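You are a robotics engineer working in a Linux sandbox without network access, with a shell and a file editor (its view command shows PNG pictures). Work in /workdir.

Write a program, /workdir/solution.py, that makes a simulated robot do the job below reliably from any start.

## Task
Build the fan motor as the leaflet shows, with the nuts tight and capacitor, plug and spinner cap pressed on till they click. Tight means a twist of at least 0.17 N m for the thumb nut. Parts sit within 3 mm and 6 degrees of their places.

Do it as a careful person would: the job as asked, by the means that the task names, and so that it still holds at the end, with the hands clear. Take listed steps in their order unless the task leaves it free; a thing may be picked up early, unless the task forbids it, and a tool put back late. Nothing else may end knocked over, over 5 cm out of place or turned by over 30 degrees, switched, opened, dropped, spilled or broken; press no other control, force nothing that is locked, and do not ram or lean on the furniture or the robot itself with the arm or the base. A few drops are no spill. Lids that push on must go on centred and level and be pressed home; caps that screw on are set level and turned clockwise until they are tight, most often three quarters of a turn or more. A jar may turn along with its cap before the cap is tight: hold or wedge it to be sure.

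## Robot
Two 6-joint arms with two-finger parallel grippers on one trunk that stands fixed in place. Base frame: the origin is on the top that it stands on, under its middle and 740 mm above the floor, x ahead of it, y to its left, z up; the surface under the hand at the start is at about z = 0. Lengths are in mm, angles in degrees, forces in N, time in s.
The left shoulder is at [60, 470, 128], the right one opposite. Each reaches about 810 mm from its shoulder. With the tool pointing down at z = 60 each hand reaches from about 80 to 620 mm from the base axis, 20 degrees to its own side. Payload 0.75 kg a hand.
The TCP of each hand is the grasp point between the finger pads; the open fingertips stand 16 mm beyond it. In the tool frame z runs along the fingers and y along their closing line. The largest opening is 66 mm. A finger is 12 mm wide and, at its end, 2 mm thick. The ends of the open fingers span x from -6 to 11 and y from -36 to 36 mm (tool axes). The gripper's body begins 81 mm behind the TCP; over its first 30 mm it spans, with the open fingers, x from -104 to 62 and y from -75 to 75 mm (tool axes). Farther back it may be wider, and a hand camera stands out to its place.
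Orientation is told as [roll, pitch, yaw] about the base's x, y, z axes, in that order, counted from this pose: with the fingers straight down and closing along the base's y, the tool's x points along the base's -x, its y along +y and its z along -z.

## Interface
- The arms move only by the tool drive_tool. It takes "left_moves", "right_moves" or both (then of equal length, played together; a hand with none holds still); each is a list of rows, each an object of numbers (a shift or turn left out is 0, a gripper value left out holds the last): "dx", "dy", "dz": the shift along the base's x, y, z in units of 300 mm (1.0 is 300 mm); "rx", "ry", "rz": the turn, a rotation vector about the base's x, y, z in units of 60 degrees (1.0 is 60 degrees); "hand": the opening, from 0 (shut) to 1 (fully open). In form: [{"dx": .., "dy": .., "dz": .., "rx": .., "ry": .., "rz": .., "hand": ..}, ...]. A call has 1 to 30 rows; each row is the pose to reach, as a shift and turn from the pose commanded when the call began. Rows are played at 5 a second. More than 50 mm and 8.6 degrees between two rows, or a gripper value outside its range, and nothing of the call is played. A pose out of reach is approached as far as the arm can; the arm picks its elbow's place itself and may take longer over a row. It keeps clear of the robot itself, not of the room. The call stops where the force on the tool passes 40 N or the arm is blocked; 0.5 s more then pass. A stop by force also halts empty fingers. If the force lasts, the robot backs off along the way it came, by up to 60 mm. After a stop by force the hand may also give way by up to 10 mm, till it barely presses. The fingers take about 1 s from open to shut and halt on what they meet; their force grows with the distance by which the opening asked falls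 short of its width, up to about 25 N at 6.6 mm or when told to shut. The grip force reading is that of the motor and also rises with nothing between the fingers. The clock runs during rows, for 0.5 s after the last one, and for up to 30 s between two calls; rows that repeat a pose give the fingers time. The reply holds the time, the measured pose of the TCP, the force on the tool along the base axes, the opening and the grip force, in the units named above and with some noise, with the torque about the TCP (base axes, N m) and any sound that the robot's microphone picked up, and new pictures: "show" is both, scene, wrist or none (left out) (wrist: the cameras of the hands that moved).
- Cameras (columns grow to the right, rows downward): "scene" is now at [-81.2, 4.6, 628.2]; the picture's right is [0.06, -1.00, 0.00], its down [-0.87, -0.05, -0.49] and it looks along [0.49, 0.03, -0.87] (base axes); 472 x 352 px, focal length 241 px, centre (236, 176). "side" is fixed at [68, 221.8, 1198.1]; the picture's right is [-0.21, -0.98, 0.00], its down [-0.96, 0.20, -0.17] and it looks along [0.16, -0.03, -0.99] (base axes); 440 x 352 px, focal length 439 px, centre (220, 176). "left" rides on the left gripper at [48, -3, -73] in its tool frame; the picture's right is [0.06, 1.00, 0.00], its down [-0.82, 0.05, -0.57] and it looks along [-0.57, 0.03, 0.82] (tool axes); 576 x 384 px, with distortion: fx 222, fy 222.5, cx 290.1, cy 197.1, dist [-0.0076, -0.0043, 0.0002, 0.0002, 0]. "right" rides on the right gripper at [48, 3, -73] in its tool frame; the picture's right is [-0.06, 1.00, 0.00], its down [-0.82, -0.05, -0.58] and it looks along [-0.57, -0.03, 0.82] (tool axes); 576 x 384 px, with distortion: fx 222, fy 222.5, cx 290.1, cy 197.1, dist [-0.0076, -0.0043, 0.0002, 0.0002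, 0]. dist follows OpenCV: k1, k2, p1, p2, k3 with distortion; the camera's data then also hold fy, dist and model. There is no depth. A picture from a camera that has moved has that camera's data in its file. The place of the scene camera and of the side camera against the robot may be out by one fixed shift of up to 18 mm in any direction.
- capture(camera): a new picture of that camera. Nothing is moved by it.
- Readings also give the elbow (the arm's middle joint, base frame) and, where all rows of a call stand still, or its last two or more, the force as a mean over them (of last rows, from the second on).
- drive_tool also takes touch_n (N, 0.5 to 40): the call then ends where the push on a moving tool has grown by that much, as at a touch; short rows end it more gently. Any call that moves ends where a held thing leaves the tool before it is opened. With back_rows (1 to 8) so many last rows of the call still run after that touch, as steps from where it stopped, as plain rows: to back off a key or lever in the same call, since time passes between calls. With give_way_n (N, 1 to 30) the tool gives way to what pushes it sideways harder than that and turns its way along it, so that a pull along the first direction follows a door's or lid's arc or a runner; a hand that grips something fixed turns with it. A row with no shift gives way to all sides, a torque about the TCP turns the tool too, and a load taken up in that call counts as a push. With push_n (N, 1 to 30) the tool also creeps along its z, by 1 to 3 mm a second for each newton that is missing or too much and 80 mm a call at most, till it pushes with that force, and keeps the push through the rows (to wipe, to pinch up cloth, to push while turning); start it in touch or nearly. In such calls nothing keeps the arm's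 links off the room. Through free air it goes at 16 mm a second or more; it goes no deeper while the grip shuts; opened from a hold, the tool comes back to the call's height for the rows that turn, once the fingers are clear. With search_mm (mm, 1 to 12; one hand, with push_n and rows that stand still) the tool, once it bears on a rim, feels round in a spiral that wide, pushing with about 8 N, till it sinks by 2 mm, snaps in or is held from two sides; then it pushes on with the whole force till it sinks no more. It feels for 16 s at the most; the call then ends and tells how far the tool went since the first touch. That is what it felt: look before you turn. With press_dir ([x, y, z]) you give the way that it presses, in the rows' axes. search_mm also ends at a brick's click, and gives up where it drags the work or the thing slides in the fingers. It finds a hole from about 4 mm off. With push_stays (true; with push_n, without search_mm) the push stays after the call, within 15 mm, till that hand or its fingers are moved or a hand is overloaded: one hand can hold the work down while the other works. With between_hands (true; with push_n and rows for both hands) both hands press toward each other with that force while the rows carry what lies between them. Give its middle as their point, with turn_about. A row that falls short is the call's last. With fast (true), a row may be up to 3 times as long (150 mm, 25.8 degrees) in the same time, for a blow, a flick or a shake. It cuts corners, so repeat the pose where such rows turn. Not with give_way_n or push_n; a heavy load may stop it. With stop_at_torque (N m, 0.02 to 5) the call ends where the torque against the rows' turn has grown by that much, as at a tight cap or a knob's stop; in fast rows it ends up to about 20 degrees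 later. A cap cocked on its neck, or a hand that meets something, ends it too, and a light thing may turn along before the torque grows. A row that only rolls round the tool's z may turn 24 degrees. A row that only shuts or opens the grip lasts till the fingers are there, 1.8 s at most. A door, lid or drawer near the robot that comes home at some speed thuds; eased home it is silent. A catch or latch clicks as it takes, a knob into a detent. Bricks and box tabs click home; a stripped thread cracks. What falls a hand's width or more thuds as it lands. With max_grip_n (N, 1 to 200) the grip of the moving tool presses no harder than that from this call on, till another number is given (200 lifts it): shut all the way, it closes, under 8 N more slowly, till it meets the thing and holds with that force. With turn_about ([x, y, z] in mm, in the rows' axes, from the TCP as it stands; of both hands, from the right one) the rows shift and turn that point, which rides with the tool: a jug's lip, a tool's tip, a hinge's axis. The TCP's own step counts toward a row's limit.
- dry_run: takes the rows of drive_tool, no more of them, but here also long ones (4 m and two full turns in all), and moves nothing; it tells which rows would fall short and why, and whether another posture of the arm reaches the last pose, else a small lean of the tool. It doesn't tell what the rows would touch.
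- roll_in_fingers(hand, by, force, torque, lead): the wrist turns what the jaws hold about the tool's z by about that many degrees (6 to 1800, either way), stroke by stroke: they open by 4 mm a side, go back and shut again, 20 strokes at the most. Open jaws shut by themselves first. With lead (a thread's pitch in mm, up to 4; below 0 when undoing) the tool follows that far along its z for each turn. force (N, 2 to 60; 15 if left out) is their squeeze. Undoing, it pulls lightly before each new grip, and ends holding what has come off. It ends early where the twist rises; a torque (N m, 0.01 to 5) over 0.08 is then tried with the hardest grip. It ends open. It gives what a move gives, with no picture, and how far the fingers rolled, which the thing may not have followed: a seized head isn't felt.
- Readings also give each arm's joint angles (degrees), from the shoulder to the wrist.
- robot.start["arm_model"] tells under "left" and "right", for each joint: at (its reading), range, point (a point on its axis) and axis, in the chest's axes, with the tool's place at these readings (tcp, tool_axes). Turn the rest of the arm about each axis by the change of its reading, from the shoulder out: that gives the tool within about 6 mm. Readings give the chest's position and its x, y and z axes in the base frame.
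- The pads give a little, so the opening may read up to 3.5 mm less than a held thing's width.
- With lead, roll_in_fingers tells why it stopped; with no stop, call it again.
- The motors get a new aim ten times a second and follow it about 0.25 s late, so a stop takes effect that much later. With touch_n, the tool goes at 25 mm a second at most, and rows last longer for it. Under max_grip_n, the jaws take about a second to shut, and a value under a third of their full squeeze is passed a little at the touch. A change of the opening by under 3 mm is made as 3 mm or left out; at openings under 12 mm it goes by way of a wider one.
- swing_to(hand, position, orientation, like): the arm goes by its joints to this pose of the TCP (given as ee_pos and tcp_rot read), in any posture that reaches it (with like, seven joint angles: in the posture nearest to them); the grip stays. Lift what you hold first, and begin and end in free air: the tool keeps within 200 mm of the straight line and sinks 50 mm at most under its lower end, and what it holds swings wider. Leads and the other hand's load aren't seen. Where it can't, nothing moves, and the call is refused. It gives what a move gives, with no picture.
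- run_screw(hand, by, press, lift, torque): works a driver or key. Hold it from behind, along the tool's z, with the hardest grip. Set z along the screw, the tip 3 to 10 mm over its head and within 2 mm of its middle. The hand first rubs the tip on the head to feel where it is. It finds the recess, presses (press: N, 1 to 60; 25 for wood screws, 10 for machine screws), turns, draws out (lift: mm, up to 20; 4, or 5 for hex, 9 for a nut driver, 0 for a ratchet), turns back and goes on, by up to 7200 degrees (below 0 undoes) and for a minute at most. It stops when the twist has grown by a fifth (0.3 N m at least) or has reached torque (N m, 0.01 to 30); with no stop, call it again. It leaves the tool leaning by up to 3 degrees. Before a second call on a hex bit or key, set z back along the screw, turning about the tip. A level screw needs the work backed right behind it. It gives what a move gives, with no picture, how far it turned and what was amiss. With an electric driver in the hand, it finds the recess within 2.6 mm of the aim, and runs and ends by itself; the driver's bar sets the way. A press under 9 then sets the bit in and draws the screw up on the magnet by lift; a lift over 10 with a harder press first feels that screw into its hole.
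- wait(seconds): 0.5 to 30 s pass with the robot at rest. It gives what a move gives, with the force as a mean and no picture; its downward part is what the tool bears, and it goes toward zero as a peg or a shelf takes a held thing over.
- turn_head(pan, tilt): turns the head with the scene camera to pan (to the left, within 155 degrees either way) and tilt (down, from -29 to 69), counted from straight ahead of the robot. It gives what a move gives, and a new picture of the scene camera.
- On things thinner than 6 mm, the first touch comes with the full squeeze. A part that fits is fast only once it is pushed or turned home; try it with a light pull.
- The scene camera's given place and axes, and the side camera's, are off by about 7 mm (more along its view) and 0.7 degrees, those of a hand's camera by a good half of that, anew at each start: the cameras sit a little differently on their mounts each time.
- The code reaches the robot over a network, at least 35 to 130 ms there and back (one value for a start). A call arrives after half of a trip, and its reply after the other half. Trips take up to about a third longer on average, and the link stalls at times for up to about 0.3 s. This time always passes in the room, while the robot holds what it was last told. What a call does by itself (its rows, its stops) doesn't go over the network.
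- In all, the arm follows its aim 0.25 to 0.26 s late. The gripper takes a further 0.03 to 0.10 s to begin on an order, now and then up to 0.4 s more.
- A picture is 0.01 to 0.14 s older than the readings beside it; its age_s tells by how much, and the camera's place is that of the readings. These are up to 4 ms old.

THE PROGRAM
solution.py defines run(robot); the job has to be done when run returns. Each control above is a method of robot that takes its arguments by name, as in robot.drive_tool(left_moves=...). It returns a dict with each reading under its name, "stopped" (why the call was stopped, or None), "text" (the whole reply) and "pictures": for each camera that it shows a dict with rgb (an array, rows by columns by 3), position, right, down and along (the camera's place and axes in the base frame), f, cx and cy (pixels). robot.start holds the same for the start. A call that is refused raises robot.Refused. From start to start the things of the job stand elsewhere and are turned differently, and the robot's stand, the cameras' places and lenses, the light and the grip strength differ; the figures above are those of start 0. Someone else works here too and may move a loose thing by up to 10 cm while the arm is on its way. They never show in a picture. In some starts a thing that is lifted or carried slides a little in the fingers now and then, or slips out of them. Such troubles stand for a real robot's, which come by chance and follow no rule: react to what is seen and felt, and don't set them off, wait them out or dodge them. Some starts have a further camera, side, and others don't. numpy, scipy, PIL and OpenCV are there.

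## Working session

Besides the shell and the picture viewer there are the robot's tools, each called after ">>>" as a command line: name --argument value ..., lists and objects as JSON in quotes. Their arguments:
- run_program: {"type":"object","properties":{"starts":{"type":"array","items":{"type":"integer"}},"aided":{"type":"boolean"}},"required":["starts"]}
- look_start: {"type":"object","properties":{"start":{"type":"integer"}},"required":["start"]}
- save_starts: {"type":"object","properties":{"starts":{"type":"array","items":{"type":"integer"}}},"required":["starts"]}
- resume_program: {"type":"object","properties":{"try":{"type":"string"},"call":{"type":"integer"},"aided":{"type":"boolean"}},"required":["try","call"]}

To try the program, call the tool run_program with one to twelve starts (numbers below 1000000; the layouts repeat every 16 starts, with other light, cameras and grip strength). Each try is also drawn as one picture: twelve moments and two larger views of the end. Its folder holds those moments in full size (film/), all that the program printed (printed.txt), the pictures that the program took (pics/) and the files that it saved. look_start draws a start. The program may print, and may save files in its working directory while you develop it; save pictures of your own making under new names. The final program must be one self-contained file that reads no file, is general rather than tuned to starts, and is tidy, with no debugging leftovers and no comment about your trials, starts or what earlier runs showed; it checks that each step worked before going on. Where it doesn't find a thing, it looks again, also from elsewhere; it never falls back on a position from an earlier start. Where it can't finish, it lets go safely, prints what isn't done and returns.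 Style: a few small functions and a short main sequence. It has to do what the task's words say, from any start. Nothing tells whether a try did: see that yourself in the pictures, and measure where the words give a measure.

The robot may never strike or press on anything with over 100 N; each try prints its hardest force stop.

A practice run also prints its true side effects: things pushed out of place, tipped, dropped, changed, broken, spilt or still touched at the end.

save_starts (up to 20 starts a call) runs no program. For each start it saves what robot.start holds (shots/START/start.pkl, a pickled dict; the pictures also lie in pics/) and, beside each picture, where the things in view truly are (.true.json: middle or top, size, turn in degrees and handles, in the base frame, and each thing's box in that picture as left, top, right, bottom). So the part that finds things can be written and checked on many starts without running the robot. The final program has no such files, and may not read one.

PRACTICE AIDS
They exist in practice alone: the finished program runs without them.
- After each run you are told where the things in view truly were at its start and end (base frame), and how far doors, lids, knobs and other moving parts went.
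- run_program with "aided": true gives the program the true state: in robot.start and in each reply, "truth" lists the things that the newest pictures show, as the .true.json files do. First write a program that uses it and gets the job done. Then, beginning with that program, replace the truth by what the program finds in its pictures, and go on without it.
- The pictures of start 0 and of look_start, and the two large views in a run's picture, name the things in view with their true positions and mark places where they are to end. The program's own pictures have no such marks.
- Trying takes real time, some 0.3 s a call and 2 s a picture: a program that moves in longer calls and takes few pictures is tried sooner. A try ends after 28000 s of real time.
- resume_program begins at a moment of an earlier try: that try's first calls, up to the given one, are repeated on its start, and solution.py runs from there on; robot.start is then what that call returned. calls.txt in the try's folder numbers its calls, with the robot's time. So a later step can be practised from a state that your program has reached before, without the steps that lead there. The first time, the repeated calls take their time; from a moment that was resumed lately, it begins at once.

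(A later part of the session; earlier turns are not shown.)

```bash
cd /workdir && cut -c1-230 runs/024_start108/dev.txt | head -120
```

```text
[24 101s]   spot [405. 498.] impeller q 1.12 ev 259 [412. 500.  14.] t0;
[24 101s]   spot [  90. -417.]
[24 101s]   spot [120. 453.]
[24 101s]   spot [ 84. 396.]
[24 101s]   spot [123. 276.] stator yoke q 0.80 ev 234 [123. 273.  13.] t0;
[24 101s]   spot [411. 297.] end shield q 0.86 ev 396 [414. 297.  20.] t1;
[24 101s]   spot [471.  39.]
[24 101s]   spot [ 468. -138.] rotor q 0.72 ev 92 [ 460. -134.   70.] t0;
[67 298s]   spot [213.  42.] red pole q 0.74 ev 160 [215.  45.  25.] t0;
[67 298s]   spot [ 153. -186.] red pole q 0.75 ev 194 [ 134. -191.   13.] t90; red pole q 0.64 ev 159 [ 135. -191.   14.] t90;
[67 298s]   spot [ 198. -123.] yellow pole q 0.87 ev 211 [ 201. -128.   37.] t0;
[67 298s]   spot [ 171. -189.] red pole q 0.74 ev 151 [ 135. -191.   14.] t92; yellow pole q 0.55 ev 82 [ 135. -191.   14.] t90;
[67 298s]   spot [351.  81.]
[67 298s]   spot [324.  72.]
[67 298s]   spot [201.  24.] red pole q 0.75 ev 163 [215.  45.  25.] t0;
[67 298s]   spot [327.  39.]
[67 298s]   spot [366.  33.] yellow pole q 0.72 ev 137 [366.  26.  25.] t1; yellow pole q 0.70 ev 125 [366.  26.  24.] t2;
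[67 298s]   spot [270. 270.] thumb nut q 0.94 ev 110 [268. 270.   7.] t0; thumb nut q 0.56 ev 50 [268. 270.   8.] t180;
[67 298s]   spot [162. 159.] spacer q 0.90 ev 91 [161. 159.   6.] t0; spacer q 0.60 ev 39 [162. 158.   9.] t90;
[67 298s]   spot [135.  18.] thumb nut q 1.00 ev 118 [134.  17.   8.] t0; thumb nut q 0.65 ev 48 [134.  15.  12.] t90;
[67 298s]   spot [ 336. -291.] thumb nut q 1.01 ev 117 [ 338. -292.   19.] t0; thumb nut q 0.62 ev 57 [ 339. -292.   21.] t180;
[67 298s]   spot [ 135. -159.] yellow pole q 0.49 ev 97 [ 135. -191.   14.] t90;
[67 298s]   spot [ 330. -270.] thumb nut q 0.59 ev 56 [ 338. -292.   23.] t169; spacer q 0.59 ev 43 [ 336. -290.   23.] t15;
[67 298s]   spot [ 354. -309.] thumb nut q 0.54 ev 46 [ 337. -293.   23.] t170; spacer q 0.53 ev 34 [ 337. -293.   22.] t175;
[67 298s]   spot [ 123. -168.] yellow pole q 0.49 ev 97 [ 135. -191.   14.] t90;
[67 298s]   spot [ 219. -147.] yellow pole q 0.57 ev 93 [ 199. -129.   37.] t0;
[67 298s]   spot [390.  33.] yellow pole q 0.62 ev 93 [365.  26.  24.] t1; yellow pole q 0.48 ev 49 [365.  26.  25.] t1;
[67 298s]   spot [ 144. -171.]
[67 298s]   spot [153.  27.] thumb nut q 0.68 ev 67 [134.  16.  12.] t177; spacer q 0.61 ev 45 [135.  15.  10.] t6;
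[67 298s]   spot [378.  48.] yellow pole q 0.53 ev 65 [365.  26.  25.] t1;
[67 298s]   spot [207. 105.] plug q 1.27 ev 323 [207. 104.   6.] t90;
[67 298s]   spot [ 282. -210.] spinner cap q 0.95 ev 130 [ 281. -209.   23.] t0; spinner cap q 0.61 ev 57 [ 281. -207.   24.] t90;
[67 298s]   spot [477.  45.] capacitor q 1.00 ev 330 [472.  42.   7.] t90;
[67 298s]   spot [576. 102.]
[67 298s]   spot [444. 123.] bearing q 0.94 ev 254 [442. 122.   4.] t0;
[67 298s]   spot [591.  87.]
[67 298s]   spot [ 342. -144.] bearing q 0.93 ev 242 [ 344. -144.   16.] t0;
[67 298s]   spot [420. -84.] drive collar q 0.79 ev 74 [417. -81.  17.] t0; drive collar q 0.74 ev 65 [417. -81.  17.] t178;
[67 298s] INVENTORY 18 missing ['thumb nut']
[100 471s]   spot [ 135. -162.] thumb nut q 0.98 ev 121 [ 133. -163.    7.] t0; thumb nut q 0.59 ev 55 [ 133. -163.    8.] t180;
[100 471s] INVENTORY 19 missing []
[100 471s] STEP 0 bearing cpu 77 
[100 471s]  fitting 0.38175581546642234 0.0 30 0.0
[100 471s]  plans [1.03  inf]
[100 471s]  plan bearing [442.2  122.49   4.09] direct left cost 1.0 lean 0 width 30 tool tilt 0
[104 496s]    refit bearing q 0.93 [] [0.14 0.23 0.28 0.05 0.2  0.18]
[106 499s]     trim off [-0.4   0.42  1.82] tilt [-0.19 -0.   -0.01] lead [-0.24  0.73  0.71  0.33 -0.26 -0.38] push 1.1
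[107 500s]     trim off [-0.41 -0.03  0.51] tilt [-0.62 -0.08  0.14] lead [-0.07 -1.2   0.46  0.25  0.03 -0.02] push -1.7
[107 500s]    at grip [0.02 0.43 0.54 0.24 0.58 0.13] push -1.7
[108 502s]    gripped gap 0.0 (width 30.0) force 24.4
[110 505s] MISHAP the fingers missed the bearing [442.35 122.71   4.37]
[117 532s]   spot [442.35 122.71] bearing q 0.90 ev 164 [443. 123.   4.] t0;
[117 532s]  fitting 0.37897895252071423 0.0 30 0.0
[117 532s]  plans [ inf 0.93]
[117 532s]  plan bearing [442.54 122.63   3.81] direct left cost 0.9 lean 0 width 30 tool tilt 0
[118 538s]    refit bearing q 1.02 [] [ 0.04  0.91  0.64 -0.06  0.08 -0.26]
[120 541s]     trim off [-1.81 -0.72 -2.56] tilt [ 0.11  0.14 -0.14] lead [ 0.01  1.23  0.67  0.19 -0.41 -0.2 ] push 1.3
[121 542s]     trim off [-1.16  0.11 -0.05] tilt [ 0.17 -0.17 -0.35] lead [-0.01  1.05  0.13  0.26  0.02 -0.14] push 1.0
[121 542s]    at grip [-0.72  0.98 -0.06  0.24 -0.05 -0.35] push 1.0
[122 544s]    gripped gap 0.0 (width 30.0) force 24.4
[124 547s] MISHAP the fingers missed the bearing [442.58 123.55   4.45]
[127 558s]   spot [442.58 123.55] bearing q 1.05 ev 226 [443. 123.   4.] t0;
[127 558s]  fitting 0.34018379680406563 0.0 30 0.0
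[127 558s]  plans [ inf 1.45]
[127 558s]  plan bearing [443.   123.12   4.13] direct left cost 1.5 lean 0 width 30 tool tilt 0
[130 574s]    refit bearing q 0.95 [] [-1.31  0.93  0.31 -0.14  0.03 -0.92]
[132 577s]     trim off [-0.91  1.64 -1.47] tilt [-0.03 -0.    0.3 ] lead [-0.08  0.81  1.21  0.2  -0.74 -0.03] push 1.1
[133 578s]     trim off [ 0.75 -0.11  0.99] tilt [-0.66 -0.66  0.39] lead [0.01 0.99 0.2  0.04 0.07 0.08] push 0.5
[133 578s]    at grip [ 0.32  0.5   0.98 -0.9  -0.26  0.39] push 0.5
[134 579s]    gripped gap 0.0 (width 30.0) force 25.2
[136 583s] MISHAP the fingers missed the bearing [441.7  124.06   4.44]
[143 613s]   spot [441.7  124.06] bearing q 1.06 ev 223 [442. 124.   4.] t0;
[143 613s]  fitting 0.3020146347242285 0.0 30 0.0
[143 613s]  plans [ inf 0.59]
[143 613s]  plan bearing [442.14 123.93   3.94] direct left cost 0.6 lean 0 width 30 tool tilt 0
[145 622s]    refit bearing q 1.00 [] [-0.83 -0.59  0.85  0.21  0.12 -0.11]
[147 625s]     trim off [1.84 1.65 0.22] tilt [-0.1   0.09  0.26] lead [-0.15  1.1   0.33  0.14 -0.13 -0.12] push 1.4
[148 626s]     trim off [0.71 0.04 0.67] tilt [-0.71  0.46  0.61] lead [-0.07 -0.08  0.06 -0.17 -0.11  0.01] push -1.4
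[148 626s]    at grip [-0.21  0.77  0.65  0.74 -0.41  0.61] push -1.4
[149 628s]    gripped gap 0.0 (width 30.0) force 15.6
[151 631s] MISHAP the fingers missed the bearing [441.32 123.33   4.79]
[154 645s]   spot [441.32 123.33] bearing q 1.07 ev 226 [442. 124.   4.] t0;
[154 645s]  fitting 0.32888943143843824 0.0 30 0.0
[154 645s]  plans [ inf 1.15]
[154 645s]  plan bearing [441.85 123.72   4.08] direct left cost 1.1 lean 0 width 30 tool tilt 0
[156 654s]    refit bearing q 0.92 [] [-0.32 -0.92  0.25 -0.16  0.05 -0.12]
[158 658s]     trim off [ 0.77 -1.57 -0.3 ] tilt [-0.07  0.16  0.29] lead [-0.17  1.47 -0.25  0.36  0.14 -0.01] push 1.8
[159 659s]     trim off [ 0.09 -0.87 -0.13] tilt [0.13 0.36 0.27] lead [ 0.   -0.   -0.04 -0.02 -0.26 -0.01] push 0.1
[159 659s]    at grip [-0.16 -0.92 -0.11 -0.13  0.36  0.27] push 0.1
[160 660s]    gripped gap 0.0 (width 30.0) force 24.5
[162 664s] MISHAP the fingers missed the bearing [441.54 122.81   4.33]
[164 673s]   spot [441.54 122.81] bearing q 0.84 ev 141 [441. 123.   4.] t0;
[164 673s]  fitting 0.31662587985539437 0.0 30 0.0
[164 673s]  plans [ inf 3.91]
[164 673s]  plan bearing [441.11 123.49   3.81] direct left cost 3.9 lean 0 width 30 tool tilt 0
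[165 678s]    refit bearing q 0.93 [] [ 1.11 -0.65  0.7  -0.01  0.13  0.19]
[167 682s]     trim off [-1.19  0.49  0.39] tilt [-0.05 -0.12 -0.35] lead [-0.11  0.7   1.04  0.13 -0.56 -0.02] push 1.9
[168 683s]     trim off [-1.    0.16 -1.7 ] tilt [-0.26 -0.46 -0.31] lead [ 0.05 -0.07  0.55 -0.09 -0.    0.11] push -0.4
[169 684s]     trim off [-1.49  0.61  1.09] tilt [-0.32 -0.54 -0.33] lead [ 0.    0.99  0.2  -0.01  0.12 -0.01] push 0.1
[170 685s]    at grip [ 0.29  2.2   1.08  0.63 -0.02 -0.32] push -1.1
[171 686s]    gripped gap 0.0 (width 30.0) force 22.4
[173 690s] MISHAP the fingers missed the bearing [442.23 122.84   4.51]
[180 718s]   spot [442.23 122.84] bearing q 0.94 ev 181 [442. 123.   4.] t0;
[180 718s]  fitting 0.37694627170294187 0.0 30 0.0
[180 718s]  plans [ inf 3.93]
[180 718s]  plan bearing [442.3  122.59   3.74] direct left cost 3.9 lean 0 width 30 tool tilt 0
[181 724s]    refit bearing q 1.03 [] [ 0.3   0.96  0.8  -0.02  0.12 -0.74]
[183 728s]     trim off [-1.29 -0.18  0.08] tilt [-0.28 -0.01 -0.31] lead [-0.15  0.75  1.02  0.21 -0.65 -0.6 ] push 2.0
[184 729s]     trim off [-0.52  1.22  0.47] tilt [ 0.03 -0.2  -0.43] lead [-0.03 -0.05  0.01  0.15  0.11 -0.03] push -0.4
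[185 730s]     trim off [-0.68  0.24  0.45] tilt [-0.24 -0.11 -0.41] lead [-0.01  0.02 -0.04  0.25  0.28 -0.08] push -0.8
[185 730s]    at grip [-0.59  0.5   0.46 -0.02  0.26 -0.42] push -0.8
[186 731s]    gripped gap 0.0 (width 30.0) force 23.6
[188 735s] MISHAP the fingers missed the bearing [442.61 123.55   4.54]
[192 754s]   spot [442.61 123.55] bearing q 1.10 ev 239 [442. 124.   4.] t0;
[192 754s]  fitting 0.3411891159009977 0.0 30 0.0
[192 754s]  plans [inf 3.9]
[192 754s]  plan bearing [441.77 123.9    3.91] direct left cost 3.9 lean 0 width 30 tool tilt 0
[194 762s]    refit bearing q 1.00 [] [-0.57 -0.24  0.71  0.15 -0.05 -0.26]
[196 765s]     trim off [ 1.04  2.1  -2.12] tilt [0.06 0.12 0.52] lead [-0.08  1.19  0.63  0.04 -0.4  -0.  ] push 2.3
[197 766s]     trim off [ 1.09  1.53 -1.15] tilt [-0.33  0.43  0.94] lead [-0.16  1.16 -0.18 -0.23  0.16  0.07] push 0.8
```

```bash
cd /workdir && cat src/j_handle.py src/g_calibrate.py
```

```text
# ---------------------------------------------------------------- picking up and putting down

SPARE_OPENINGS = np.array([SPARE_OPENING, 15, 22])


def swung(degrees, slide=0):
    """In the tool's axes, a turn about the line between the finger pads, and a slide along the fingers."""
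    return shift(*PADS + slide * Z) @ turn(Y, degrees) @ shift(*-PADS)


def pick_costs(arm, kind, at, relief):
    """What it costs to take a part with each of its grips, and the pose, among those that look alike, to take it at."""
    grips = GRIPS[kind]
    table = costs(arm, (at @ kind.alike)[:, None] @ grips.holds, grips.widths + SPARE_OPENING, relief)
    strain = kind.mass * (max(np.linalg.norm((apply(at, kind.middle) - arm.shoulder)[:2]) - 560, 0) / 22) ** 2
    return table.min(axis=0) + grips.costs + strain, at @ kind.alike[table.argmin(axis=0)]


def best_put(bench, arm, kind, holds, widths, extras, relief, near):
    """The best way to set a part down for the left hand from one of these holds, each with its extra cost: the
    whole cost, the hold's number and the part's pose. If it is laid on its side, standing it up is part of the cost."""
    def best(places, onward):
        table = costs(arm, places[:, None] @ holds, widths + SPARE_OPENING, relief) + onward[:, None] + extras
        place, hold = np.unravel_index(table.argmin(), table.shape)
        return table.min(), hold, places[place]

    rests, upright = resting(kind)
    spots, onward = free_spots({arm, bench.left}, relief, np.linalg.norm(apply(rests[0], kind.hull)[:, :2], axis=1).max(), near)
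    places, onward = (spots[:, None] @ YAWS).reshape(-1, 1, 4, 4) @ rests, onward.repeat(len(YAWS))[:, None]
    stood = best(places[:, upright].reshape(-1, 4, 4), onward.repeat(upright.sum()))
    grips = Grips(*(column[GRIPS[kind].halfway] for column in GRIPS[kind]))
    if stood[0] < extras.min() + 5.5 or not len(grips.holds):
        return stood
    tables = np.array([costs(other, places[:, :, None] @ grips.holds, grips.widths + SPARE_OPENING, relief) for other in bench.arms])
    standing = (tables + onward[..., None])[:, :, upright].min(axis=(1, 2), keepdims=True) + grips.costs
    onward = onward + 4 + (tables + standing).min(axis=(0, 3))
    kept = np.isfinite(onward) & ~upright & (relief.settle(kind, places)[..., 2, 3] < places[..., 2, 3] + 0.5)
    return min(stood, best(places[kept], onward[kept]), key=lambda put: put[0]) if kept.any() else stood


def refit(bench, part, view):
    """Updates a loose part from a close view; a part that doesn't show there is lost. A box may have toppled."""
    def tracked(at):
        rested = ground.settle(part.kind, at, 2 * part.leans)
        prior = stiffness((3, 3, mm), (degrees, degrees, 6), lever=at[:3, :3] @ part.kind.middle)
        return track(part.kind, view, rested if abs((rested - at)[2, 3]) < 3.5 else at, prior, known)

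    ground, known, (mm, degrees) = bench.ground(), bench.near(part.middle, but=[part]), (1, 3) if part.leans else (0.5, 0.5)
    seen, *twins = [tracked(part.at @ twin) for twin in [np.eye(4), *part.kind.twins]]
    if part.kind in BOXES:
        twins += [other for other in recognise([part.kind], [view], part.middle * [1, 1, 0], ground, known)[:1]
                  if not other.leans and other.overlaps(seen) and abs(other.at[:3, 2] @ seen.at[:3, 2]) < 0.7]
    log('   refit', part.kind.name, 'q %.2f' % seen.quality, np.array([twin.quality for twin in twins]), difference(seen.at, part.at) * DEG)
    dump(view, [(part.kind, seen.at)], 'refit')
    twin = max(twins, key=lambda twin: twin.quality, default=seen)
    if twin.quality > max(seen.quality + 0.12, SURE):
        part.at = twin.at
        raise Mishap(f'the {part.kind.name} lies another way round')
    if seen.quality < max(twin.quality - 0.12, 0.2 if np.linalg.norm(seen.middle - part.middle) < 4 else 0.42):
        bench.loose.remove(part)
        raise Mishap(f'the {part.kind.name} is no longer where it was', part)
    part.at = seen.at


def check_hold(bench, arm, view):
    """Measures how the part lies in the fingers, where it may have swung or slid: a little or, failing that, far.
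    The rotor, when it is seen along its shaft, shows too little of its depth and must be tried at many angles."""
    load, endwise = arm.load, arm.load.kind is ROTOR and arm.gap < 15
    expected, slides = view.tool @ load.at, (0, -3.5, 3.5, -7, 7)
    prior = stiffness((1.5, 0.4, 0.1 if endwise else 1), (3, 5, 1.5), view.tool, apply(view.tool, PADS) - expected[:3, 3])
    foot = apply(expected, load.kind.hull)[:, 2].min()
    others = view.hand[:2] + [(kind, at) for kind, at in bench.near(expected[:3, 3]) if apply(at, kind.hull)[:, 2].max() > foot]
    stages = (((np.arange(-12, 13, 1.5), (0,)), ((0, -6, 6), (6, -6, -12, -20))) if endwise else
              (((0, -10, 10), slides), ((-22, 22, -36, 36), slides)))
    fits = []
    for odds, stage in zip((1, 0.85), stages):
        for degrees, slide in itertools.product(*stage):
            fitted = fit(load.kind, [view], view.tool @ swung(degrees, slide) @ load.at, prior, others, masked=False)
            fits.append((odds * fitted.share * np.sqrt(fitted.length) * (1 - min(0.2, degrees ** 2 / 700 + abs(slide) / 20)), fitted))
        best = max(fits, key=lambda pair: pair[0])[1]
        if best.share > (0.22 if load.kind is CAPACITOR else 0.3):
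            break
    log('   hold', load.kind.name, 'gap %.1f len %.0f' % (arm.gap, best.length), np.array([best.share]), difference(inverse(view.tool) @ best.at, load.at) * DEG, off_truth(apply(best.at, load.kind.middle)))
    dump(view, [(load.kind, best.at)], 'hold', others)
    if best.share > 0.2:
        load.at = inverse(view.tool) @ best.at


def pick(bench, arm, part, hold, width):
    """Takes a loose part, with the tool at a pose given in the part's axes, and lifts it."""
    opening = roomy(arm, part.at @ hold, width + SPARE_OPENINGS, bench.relief(but=[part]))
    for _ in range(3):
        before = part.middle
        refit(bench, part, bench.look(arm, part.at @ hold @ shift(z=-APPROACH), opening=opening))
        if np.linalg.norm(part.middle - before) < 4:
            break
    goal = part.at @ hold
    if not arm.feel(goal):
        arm.trim(goal, PADS, 0.9)
    log('   at grip', difference(inverse(goal) @ arm.tool, np.eye(4)) * DEG, 'push', arm.push)
    if np.linalg.norm((arm.tool - goal)[:3, 3]) < 4:
        arm.grip(0)
    log('   gripped gap %.1f (width %.1f) force %.1f' % (arm.gap, width, arm.reply[arm.side + '_finger_force']))
    if not 0.82 * width - 4 < arm.gap < width + 2:
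        arm.shunned.append(goal)
        let_go(arm, opening)
        bench.loose.remove(part)
        raise Mishap(f'the fingers missed the {part.kind.name}', part)
    bench.loose.remove(part)
    at = inverse(arm.tool) @ part.at
    arm.load, arm.held_gap, arm.fetched_from = Part(part.kind, shift(y=-apply(at @ hold, PADS)[1]) @ at), arm.gap, part.at
    arm.move(shift(z=35) @ arm.tool, speed=60, show='wrist')
    check_hold(bench, arm, seen_by(arm))


def let_go(arm, opening):
    """Opens the hand and draws it back; gives the view from there."""
    arm.load = None
    arm.grip(max(opening, arm.gap))
    arm.move(arm.tool @ shift(z=-APPROACH), speed=70, show='wrist')
    return seen_by(arm)


def put_down(bench, arm, far_from=()):
    """Sets the part in a hand down on a free spot that the left hand reaches, far from some other parts, or else
    where it came from. It may come down a little askew, and right itself."""
    load, width, askew = arm.load, arm.gap + 2, np.array([0, -3, 3, -6, 6])
    relief = Relief([(MAST, shift(*part.middle)) for part in far_from], bench.relief().heights)
    holds = np.array([inverse(load.at) @ swung(degrees) for degrees in askew])
    cost, best, place = best_put(bench, arm, load.kind, holds, width, np.abs(askew) * (0.3 + load.kind.mass), relief, arm.tool[:3, 3] * [1, 1, 0])
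    place = place if np.isfinite(cost) else arm.fetched_from
    log('  put', load.kind.name, 'cost', cost, 'at', place[:3, 3], 'axis', place[:3, 2])
    set_down(bench, arm, place, swung(askew[best]), roomy(arm, place @ holds[best], width + SPARE_OPENINGS, relief))


def set_down(bench, arm, place, swing, opening):
    load = arm.load
    check_hold(bench, arm, bench.look(arm, shift(z=18) @ place @ inverse(load.at) @ swing))
    goal = place @ inverse(load.at) @ swing
    arm.move(shift(z=5) @ goal, speed=50)
    for _ in range(2):
        arm.touch(shift(z=-8) @ goal, 6, 12)
        if (arm.tool - goal)[2, 3] < 3:
            break
    log('   down', difference(arm.tool @ load.at, place) * DEG, 'push', arm.push)
    part = Part(load.kind, shift(*(apply(arm.tool, load.middle) - apply(place, load.kind.middle))[:2]) @ place)
    bench.loose.append(part)
    refit(bench, part, let_go(arm, opening))


# A plan gives its cost, the arm, the part, the pose to take it at, the grip, and whether it can then go straight in.
Plan = collections.namedtuple('Plan', 'cost arm part at grip direct')


def moving_plans(bench, part, relief):
    """For each arm, the best way to take a part and set it down elsewhere."""
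    grips = GRIPS[part.kind]
    for arm in bench.arms:
        picking, poses = pick_costs(arm, part.kind, part.at, relief)
        some = np.union1d(np.argsort(picking)[:40], np.flatnonzero(grips.halfway | (grips.leans > 125)))
        some = some[np.isfinite(picking[some])]
        if len(some):
            cost, best, _ = best_put(bench, arm, part.kind, grips.holds[some], grips.widths[some], picking[some], relief, part.middle * [1, 1, 0])
            yield Plan(3 + cost, arm, part, poses[some[best]], some[best], False)


def best_plan(bench, parts, fitting):
    """The best way to get one of these parts nearer its place, given what it costs to fit it with each grip."""
    plans, reliefs = [], [bench.relief(but=[part]) for part in parts]
    for part, relief in zip(parts, reliefs):
        picking, poses = pick_costs(bench.left, part.kind, part.at, relief)
        best = np.argmin(picking + fitting)
        plans.append(Plan(picking[best] + fitting[best], bench.left, part, poses[best], best, True))
    for part, relief in zip(parts, reliefs):
        if min(plan.cost for plan in plans) > 4 + 2 * (len(plans) > len(parts)):
            plans += moving_plans(bench, part, relief)
    log(' plans', np.array([plan.cost for plan in plans]))
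    return min(plans, key=lambda plan: plan.cost)


def carry_out(bench, plan, far_from=()):
    grips, plan.part.at = GRIPS[plan.part.kind], plan.at
    log(' plan', plan.part.kind.name, plan.part.middle, 'direct' if plan.direct else 'move', plan.arm.side, 'cost %.1f lean %.0f width %.0f tool tilt %.0f' % (plan.cost, grips.leans[plan.grip], grips.widths[plan.grip], angle_between((plan.at @ grips.holds[plan.grip])[:3, 2], -Z)))
    pick(bench, plan.arm, plan.part, grips.holds[plan.grip], grips.widths[plan.grip])
    if not plan.direct:
        put_down(bench, plan.arm, far_from)


def awkwardness(bench, part, relief):
    """The least that it costs either hand to take a part."""
    return min(30, *[pick_costs(arm, part.kind, part.at, relief)[0].min() for arm in bench.arms])


def move_away(bench, part, far_from=()):
    """Sets a part down elsewhere, if that can be done; tells whether it could."""
    plans = [plan for plan in moving_plans(bench, part, bench.relief(but=[part])) if plan.cost < 25]
    if plans:
        carry_out(bench, min(plans, key=lambda plan: plan.cost), far_from)
    return bool(plans)


def make_room(bench, part):
    """Moves away a neighbour that is in the hands' way to a part; tells whether there was one."""
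    def without(*others):
        return awkwardness(bench, part, bench.relief(but=[part, *others]))

    gaps = {other: np.linalg.norm((other.middle - part.middle)[:2]) - other.kind.radius for other in bench.loose}
    neighbours = sorted((other for other in gaps if other is not part and gaps[other] < 120), key=gaps.get)
    if without(*neighbours) > without() - 6:
        return False
    return any(move_away(bench, other, [part]) for other in sorted(neighbours, key=without)[:2])


def fetch(bench, kind, place, lean):
    """Gets a part into the left hand, held so that it can go to its place with the hand leaning no more than so
    many degrees. A part that is out of reach or lies on its side is first set down nearer or upright."""
    grips = GRIPS[kind]
    fitting = costs(bench.left, (place @ kind.alike)[:, None] @ grips.holds, grips.widths + 7, bench.relief()).min(axis=0)
    fitting = np.where(grips.leans <= lean, fitting + grips.leans / 12, np.inf)
    log(' fitting', fitting.min(), grips.leans[fitting.argmin()], grips.widths[fitting.argmin()], grips.costs[fitting.argmin()])
    if not np.isfinite(fitting.min()):
        raise Unfinished(f'the hand has no room to fit the {kind.name}')
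    for _ in range(5):
        if not any(part.kind is kind for part in bench.loose):
            bench.take_inventory()
        parts = [part for part in bench.loose if part.kind is kind]
        if not parts:
            raise Unfinished(f'no {kind.name} was found')
        parts = [part for part in parts if part.overlaps(Part(kind, place))] or parts
        plan = best_plan(bench, parts, fitting - fitting.min())
        if plan.cost > 12 and make_room(bench, plan.part):
            continue
        if not np.isfinite(plan.cost):
            bench.loose.remove(plan.part)
            raise Mishap(f'the hand has no room to take the {kind.name}', plan.part)
        carry_out(bench, plan)
        if plan.direct:
            return
    raise Mishap(f'the {kind.name} could not be brought within reach')


# ---------------------------------------------------------------- calibration

class Calibration:
    """Finds the base and the board, and with them the offsets of the arms' joints and their cameras' true mounts."""
    PRIOR = np.r_[np.tile(np.r_[np.radians([1, 0.7, 0.7, 2, 2, 2]), 3, 3, 3, np.radians([0.3] * 3)], 2), 50, 50, 1, 50, 50, 1]

    def __init__(self, arms, views):
        self.arms, self.mounts = arms, [arm.mount for arm in arms]
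        self.values, self.first, self.places, self.sightings = np.zeros(30), {}, {}, []
        own = [view for view in views if view.arm is arms[0]]
        spots = itertools.islice(Hints(own, [], (100, -50), (480, 420), 6).spots(('plate', 'grey'), 0, 85), 4)
        self.settle(BASE, find_fixed(BASE, own, [shift(*spot) @ QUARTERS for spot in spots], 35, 45), views)
        spots = itertools.islice(Hints(views, list(self.places.items()), (100, -400), (480, 420), 6).spots(('wood',), 0, 135), 3)
        beside = self.places[BASE] @ shift(y=-2 * BOARD.corners[:, 1].max())
        self.settle(BOARD, find_fixed(BOARD, views, [[beside]] + [shift(*spot) @ QUARTERS for spot in spots], 60, 30), views)

    def settle(self, kind, at, views):
        self.first[kind] = self.places[kind] = at
        for arm in self.arms:
            self.sight(kind, [view for view in views if view.arm is arm])
        for view in views:
            view.place()

    def sight(self, kind, views):
        """Fits a fixed thing in each view that shows enough of it, the best view first."""
        def shown(view):
            return view.shows(apply(self.places[kind], kind.points)).mean()
        count = 0
        for view in sorted(views, key=lambda view: -shown(view) / np.linalg.norm((view.at - self.places[kind])[:3, 3])):
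            view.place()
            at = self.places[kind]
            if shown(view) < 0.4:
                continue
            if count < 2:
                fitted = find_in(view, kind, np.array([shift(x, y) @ at for x in range(-30, 31, 6) for y in range(-30, 31, 6)]))
            else:
                fitted = fit(kind, [view], at, stiffness(10, 3), spreads=WIDE)
            if fitted.share > 0.3:
                count += 1
                self.add(view, kind, fitted)

    def add(self, view, kind, fitted):
        far = max(np.linalg.norm((view.at - fitted.at)[:3, 3]) / 300, 1) ** 2
        spread = np.linalg.inv(fitted.information + stiffness(50, 20)) + np.linalg.inv(stiffness(0.4 * far, 0.15 * far))
        self.sightings.append((view.arm, view.read, kind, inverse(view.at) @ fitted.at, np.linalg.inv(spread)))
        for tolerance in (300, 20):
            self.adjust(tolerance)

    def adjust(self, tolerance):
        """One step toward the values that explain all sightings; those off by more than the tolerance count less."""
        matrix, vector = np.diag(self.PRIOR ** -2), -self.values / self.PRIOR ** 2
        for arm, read, kind, seen, weight in self.sightings:
            tool, points, axes = arm.chain(read + arm.offsets)
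            camera, own, thing = tool @ arm.mount, 12 * self.arms.index(arm), 24 + 3 * (kind is BOARD)
            off, at, slopes = difference(self.places[kind], camera @ seen), (camera @ seen)[:3, 3], np.zeros((6, 30))
            slopes[:, own:own + 6], slopes[:3, own + 6:own + 9] = twist(points, axes, at), tool[:3, :3]
            slopes[:, own + 9:own + 12] = twist(camera[:3, 3], tool[:3, :3].T, at)
            slopes[[0, 1, 5], range(thing, thing + 3)] = -1
            weighted = slopes.T @ weight / (1 + off @ weight @ off / tolerance)
            matrix, vector = matrix + weighted @ slopes, vector + weighted @ off
        self.values += np.linalg.solve(matrix, vector)
        for arm, mount, values in zip(self.arms, self.mounts, self.values[:24].reshape(2, 12)):
            arm.offsets, arm.mount = np.degrees(values[:6]), nudged(mount, values[6:])
            arm.note(arm.reply)
        for (kind, first), (x, y, yaw) in zip(self.first.items(), self.values[24:].reshape(2, 3)):
            self.places[kind] = nudged(first, np.array([x, y, 0, 0, 0, yaw]))
```

View /workdir/runs/024_start108/film.png

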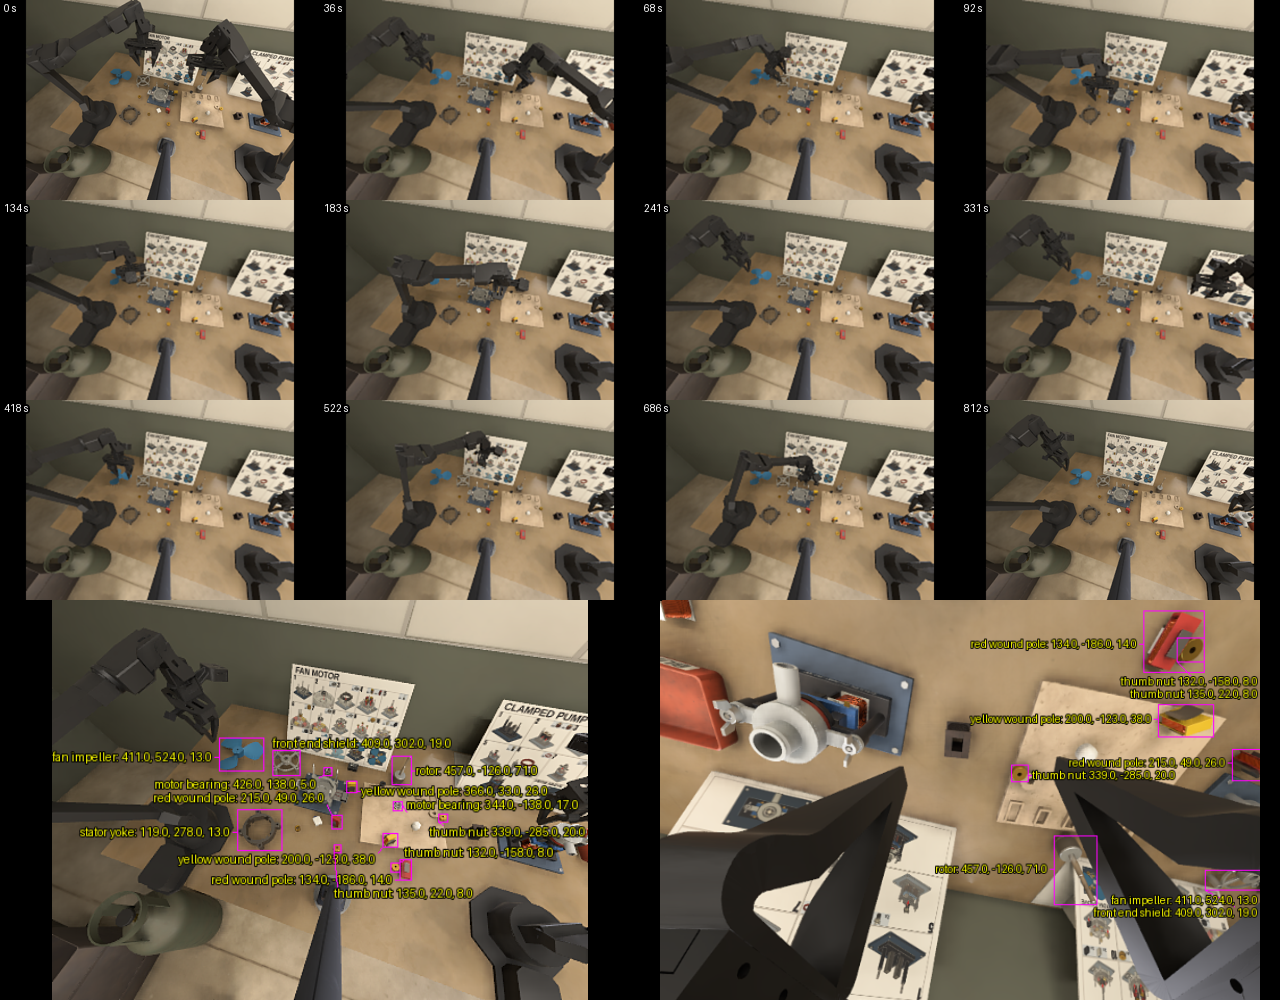

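```bash
cd /workdir && sed -n 120,160p runs/024_start108/dev.txt | cut -c1-230; ls runs/024_start108 runs/024_start108/pics | head -150; cat src/i_bench.py
```

```text
[197 766s]     trim off [ 1.09  1.53 -1.15] tilt [-0.33  0.43  0.94] lead [-0.16  1.16 -0.18 -0.23  0.16  0.07] push 0.8
[198 767s]     trim off [0.49 0.36 0.14] tilt [-0.87  0.61  1.48] lead [-0.07  1.04  0.09 -0.17 -0.12  0.28] push 0.9
[198 767s]    at grip [ 0.31  0.68  0.1   0.86 -0.62  1.48] push 0.9
[199 768s]    gripped gap 0.0 (width 30.0) force 25.0
[201 772s] MISHAP the fingers missed the bearing [441.2  123.65   4.63]
[204 784s]   spot [441.2  123.65] bearing q 1.10 ev 241 [442. 124.   4.] t0;
[204 784s]  fitting 0.3713679415452877 0.0 30 0.0
[204 784s]  plans [ inf 4.07 4.97 4.61]
[204 784s]  plan bearing [441.89 123.88   3.99] direct left cost 4.1 lean 0 width 30 tool tilt 0
[206 795s]    refit bearing q 0.96 [] [-0.11 -0.08  0.42 -0.21  0.05 -0.46]
[208 798s]     trim off [0.36 0.14 0.8 ] tilt [-0.1  -0.07  0.36] lead [-0.05  0.95  0.48  0.21 -0.26  0.05] push 1.9
[208 798s]    at grip [ 0.33  0.16  0.8  -0.12 -0.04  0.36] push 1.9
[209 799s]    gripped gap 0.0 (width 30.0) force 23.4
[211 803s] MISHAP the fingers missed the bearing [441.79 123.81   4.41]
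[213 812s] END
runs/024_start108:
calls.txt
cp_100_s0.z
d_001_refit.jpg
d_002_refit.jpg
d_003_refit.jpg
d_004_refit.jpg
d_005_refit.jpg
d_006_refit.jpg
d_007_refit.jpg
d_008_refit.jpg
d_009_refit.jpg
dev.txt
film
film.png
log.pkl
pics
printed.txt
solution.py

runs/024_start108/pics:
000_left.json
000_left.png
000_right.json
000_right.png
000_scene.json
000_scene.png
000_side.json
000_side.png
002_right.json
002_right.png
004_right.json
004_right.png
005_right.json
005_right.png
007_right.json
007_right.png
008_right.json
008_right.png
010_right.json
010_right.png
011_right.json
011_right.png
018_left.json
018_left.png
019_left.json
019_left.png
020_left.json
020_left.png
024_left.json
024_left.png
025_left.json
025_left.png
027_left.json
027_left.png
033_left.json
033_left.png
034_left.json
034_left.png
036_left.json
036_left.png
037_left.json
037_left.png
041_left.json
041_left.png
044_left.json
044_left.png
047_left.json
047_left.png
048_left.json
048_left.png
051_left.json
051_left.png
052_left.json
052_left.png
055_left.json
055_left.png
056_left.json
056_left.png
059_left.json
059_left.png
063_left.json
063_left.png
066_left.json
066_left.png
069_left.json
069_left.png
070_left.json
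070_left.png
073_left.json
073_left.png
075_left.json
075_left.png
082_right.json
082_right.png
083_right.json
083_right.png
085_right.json
085_right.png
087_right.json
087_right.png
090_right.json
090_right.png
091_right.json
091_right.png
094_right.json
094_right.png
096_right.json
096_right.png
097_right.json
097_right.png
099_right.json
099_right.png
100_right.json
100_right.png
101_right.json
101_right.png
102_right.json
102_right.png
103_right.json
103_right.png
105_right.json
105_right.png
109_left.json
109_left.png
110_left.json
110_left.png
112_left.json
112_left.png
114_left.json
114_left.png
115_left.json
115_left.png
116_left.json
116_left.png
120_left.json
120_left.png
121_left.json
121_left.png
122_left.json
122_left.png
124_left.json
124_left.png
126_left.json
126_left.png
131_right.json
131_right.png
133_right.json
133_right.png
136_right.json


# ---------------------------------------------------------------- the bench and what lies on it

def hand_pose(x, y, z, yaw=0, tilt=0):
    return shift(x, y, z) @ turn(Z, yaw) @ turn(Y, -tilt) @ FINGERS_DOWN


PARKED = {'left': hand_pose(250, 420, 260, -20), 'right': hand_pose(250, -400, 260, 20)}
OVERVIEW = {
    'left': ((310, 170, 220, 0, 5), (310, 30, 210, 0, 10), (160, 20, 210, 0, 0), (240, 90, 210, -90, 10),
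             (290, 230, 210, -90, 20), (330, 190, 210, -180, 0), (280, 90, 210, 80, 0), (150, 170, 220, 0, -10),
             (260, 340, 220, 0, -5), (330, 500, 220, 0, 0)),
    'right': ((320, -260, 220, 0, 5), (150, -220, 220, 0, -10), (300, -200, 210, -80, 0), (300, -60, 210, 0, 10),
              (230, 20, 210, 45, 25), (270, 30, 210, 85, 25), (320, -50, 210, 130, 15)),
}
SURE, LIKELY = 0.6, 0.48
TABLE = (30, -480), (640, 720)
LOOKS = np.array([turn(Y, tilt) @ FINGERS_DOWN @ shift(-8, 0, -away) for away in (85, 130, 190) for tilt in (0, 20, -20)])

# The paints that give some kinds away, and the inner and outer radius of the ring that these paints fill.
LARGE_KINDS = (((IMPELLER,), ('blue',), 0, 86), ((YOKE,), ('iron', 'black', 'grey'), 39, 54),
               ((SHIELD,), ('grey', 'steel', 'white'), 45, 54), ((ROTOR,), ('steel', 'grey', 'iron'), 0, 21))
SMALL_KINDS = (((RED_POLE, YELLOW_POLE), ('red', 'copper'), 0, 12), ((YELLOW_POLE, NUT, SPACER), ('brass', 'yellow'), 0, 9),
               ((BEARING, PLUG, CAP, CAPACITOR, COLLAR), ('white', 'grey', 'steel', 'black', 'iron'), 0, 15))


class Bench:
    """The two arms, and what is known of the table: fixed things, built-in parts, loose parts and other clutter."""

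    def __init__(self, robot, needed):
        self.left, self.right = self.arms = Arm(robot, 'left'), Arm(robot, 'right')
        self.needed, self.working = collections.Counter(needed), self.left
        self.fixed, self.leaflets, self.built, self.loose, self.lost = {}, [], [], [], []
        self.clutter, self.bumps = 160, 0

    def things(self, but=()):
        return [*self.fixed.items(), *[(part.kind, part.at) for part in self.leaflets + self.built + self.loose if part not in but]]

    def near(self, spot, but=()):
        """The known things close enough to a spot to hide it or show behind it."""
        return [(kind, at) for kind, at in self.things(but) if np.linalg.norm((at[:3, 3] - spot)[:2]) < kind.radius + 70]

    def relief(self, but=()):
        """What the hand keeps clear of; a lost part may still be where it was."""
        lost = [(part.kind, part.at) for part in self.lost if part.kind in self.missing()]
        return Relief([(MAST, np.eye(4)), *self.things(but), *lost], self.clutter)

    def ground(self):
        return Relief([*self.fixed.items(), *[(part.kind, part.at) for part in self.built]])

    def missing(self):
        return self.needed - collections.Counter(part.kind for part in self.loose + self.built + [arm.load for arm in self.arms] if part)

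    def go(self, arm, goal, **options):
        """Takes a hand to a pose over whatever is in the way, or may have been put there; the other hand makes room."""
        if arm is not self.working:
            self.go(self.working, PARKED[self.working.side])
            self.working = arm
        tallest = max(kind.corners[:, 2].max() for kind in [RED_POLE, *self.missing(), *[part.kind for part in self.loose]])
        if arm.drive(route(arm, goal, self.relief(), tallest + 25 + 50 * min(self.bumps, 2)), **options):
            self.bumps += 1
            arm.move(shift(z=30) @ arm.tool)
            raise Mishap('the hand met something on its way')
        if np.linalg.norm((arm.tool - goal)[:3, 3]) > 60:
            arm.shunned.append(goal)
            raise Mishap('the arm could not get past the robot itself')

    def look(self, arm, goal, **options):
        self.go(arm, goal, show='wrist', **options)
        return seen_by(arm)

    def look_at(self, spot, views):
        """A close view of a spot, from another side than the views that there are."""
        relief, choices = self.relief(), []
        tools = shift(*spot + 12 * Z) @ YAWS[:, None] @ LOOKS
        rays = apply(tools.reshape(-1, 4, 4), self.left.mount[:3, 3]) - (spot + 12 * Z)
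        sight = spot + 12 * Z + rays[:, None] * np.linspace(0.15, 0.8, 14)[:, None]
        cost = np.linalg.norm(rays, axis=1) / 60 + 2 * np.any(relief.under(sight) > sight[..., 2].clip(70), axis=1)
        cost += 3 * (relief.under(tools[..., :3, 3], 75) > tools[..., 2, 3] - 2 * TIP).ravel()
        for view in close_views(views, spot):
            cost += 3 * (1 - np.linalg.norm(unit(rays) - unit(view.at[:3, 3] - spot), axis=1) / 0.45).clip(0)
        for arm in self.arms:
            total = cost + costs(arm, tools @ shift(z=10), 66, relief).ravel() + 1.5 * (arm is not self.working)
            choices.append((total.min(), arm, tools.reshape(-1, 4, 4)[total.argmin()]))
        total, arm, tool = min(choices, key=lambda choice: choice[0])
        return [self.look(arm, tool, opening=66)] if np.isfinite(total) else []

    def look_closer(self, spots, views):
        """More views, till each spot shows in two close ones."""
        views, waiting = list(views), [spot for spot in spots for _ in range(2)]
        while waiting:
            arm = self.working
            spot = waiting.pop(np.argmin([np.linalg.norm(spot - arm.tool[:3, 3]) + 900 * (arm.sign * spot[1] < -40) for spot in waiting]))
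            if len(close_views(views, spot)) < 2:
                views += self.look_at(spot, views)
        return views

    def overview(self):
        """Views of the whole table, from a little elsewhere each time."""
        views, aside = [], shift(*RANDOM.uniform(-20, 20, 2) * bool(self.fixed), 30 * bool(self.built))
        for arm in sorted(self.arms, key=lambda arm: arm.sign):
            views += [self.look(arm, aside @ hand_pose(*place), opening=66) for place in OVERVIEW[arm.side]]
            arm.white = np.median([view.table for view in views if view.arm is arm], axis=0)
        for view in views:
            view.table = view.table_colour(view.arm.white)
        return views

    def survey(self):
        """Looks the whole table over for the parts that are missing or in doubt."""
        views = self.overview()
        if not self.fixed:
            self.fixed = Calibration(self.arms, views).places
            self.leaflets = [Part(LEAFLET, at) for at in Hints(views, self.things(), (340, -800), TABLE[1], 4).leaflets()]
        self.loose = [part for part in self.loose if part.quality > SURE]
        hints = Hints(views, self.things(), *TABLE)
        self.take_stock(hints, views, LARGE_KINDS)
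        self.clutter = hints.heights()
        spots = itertools.islice(hints.spots(self.missing_paints(), 0, 12), self.missing().total() + 6)
        views = self.look_closer(spots, views)
        hints = Hints(views, self.things(), *TABLE)
        self.take_stock(hints, views, LARGE_KINDS + SMALL_KINDS)
        self.clutter = hints.heights()

    def take_inventory(self):
        """Surveys the table till all parts are known, as one may be moved meanwhile; doubtful ones get another look."""
        for _ in range(3):
            self.survey()
            for part in [part for part in self.loose if part.quality < SURE]:
                self.loose.remove(part)
                self.search(part)
            log('INVENTORY', len(self.loose), 'missing', [kind.name for kind in self.missing()])
            if not self.missing():
                return

    def search(self, lost):
        """Looks for a part that has gone missing: on the motor if it last was there, then farther and farther around."""
        spot, views, ground = lost.middle * [1, 1, 0], [], self.ground()
        self.lost = [Part(lost.kind, ground.settle(lost.kind, lost.at))]
        if ground.under(spot, 9) > 22:
            views = self.look_closer([self.lost[0].middle], [])
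            seen = [track(lost.kind, view, at, stiffness(3, 5), self.near(spot)) for view in views for at in (lost.at, self.lost[0].at)]
            log('  on the motor', np.array([part.quality for part in seen]))
            self.loose += sorted((part for part in seen if part.quality > SURE - 0.05), key=lambda part: part.quality)[-1:]
        for radius, count in ((0, 1), (85, 4), (175, 6)):
            if self.missing():
                for at in YAWS[::len(YAWS) // count]:
                    views += self.look_at(spot + radius * at[:3, 0], views)
                bounds = np.clip(spot[:2] + np.outer([-1, 1], max(radius, 60) + 90), (-120, TABLE[0][1]), TABLE[1])
                hints = Hints(views, self.things(), *bounds)
                views = self.look_closer(itertools.islice(hints.spots(self.missing_paints(), 0, 12), 2 + count // 6), views)
                self.take_stock(Hints(views, self.things(), *bounds), views, LARGE_KINDS + SMALL_KINDS)

    def missing_paints(self):
        return {paint for kinds, paints, _, _ in LARGE_KINDS + SMALL_KINDS if set(kinds) & set(self.missing()) for paint in paints}

    def take_stock(self, hints, views, groups):
        """Adds the missing parts of these groups that the views show."""
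        ground, leaflets = self.ground(), Relief([(part.kind, part.at) for part in self.leaflets])
        for part in self.loose:
            hints.forget(part.kind, part.at)
        found = []
        for kinds, *marks in groups:
            wanted = collections.Counter({kind: self.missing()[kind] for kind in kinds})
            for spot in itertools.islice(hints.spots(*marks), wanted.total() + 6):
                if not +wanted:
                    break
                parts = [part for part in recognise(kinds, views, spot, ground, self.near(spot))
                         if part.quality > LIKELY and leaflets.under(part.middle) < 30]
                log('  spot', spot[:2], *[f'{p.kind.name} q {p.quality:.2f} ev {p.evidence:.0f} {p.middle.round()} t{angle_between(p.at[:3, 2], Z):.0f};' for p in parts[:2]])
                if parts and (parts[0].quality > SURE + 0.05 or any(map(parts[0].overlaps, found))):
                    hints.forget(parts[0].kind, parts[0].at)
                    wanted[parts[0].kind] -= parts[0].quality > SURE
                found += parts
        found = [part for part in found if all(part.evidence > 0.75 * other.evidence for other in found if part.overlaps(other))]
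        for part in sorted(found, key=lambda part: -part.quality - np.log(abs(part.evidence))):
            if self.missing()[part.kind] and not any(map(part.overlaps, self.loose)):
                self.loose.append(part)
                hints.forget(part.kind, part.at)


def seen_by(arm):
    pictures = arm.reply['pictures'] or arm.robot.capture(camera=arm.side)['pictures']
    return View(arm, pictures[arm.side])


def close_views(views, spot):
    near = [view for view in views if np.linalg.norm(view.at[:3, 3] - spot) < 235 and view.shows(spot + 15 * DIRECTIONS[70::5]).all()]
    return best_views(near, spot, 15, 2) if near else []
```

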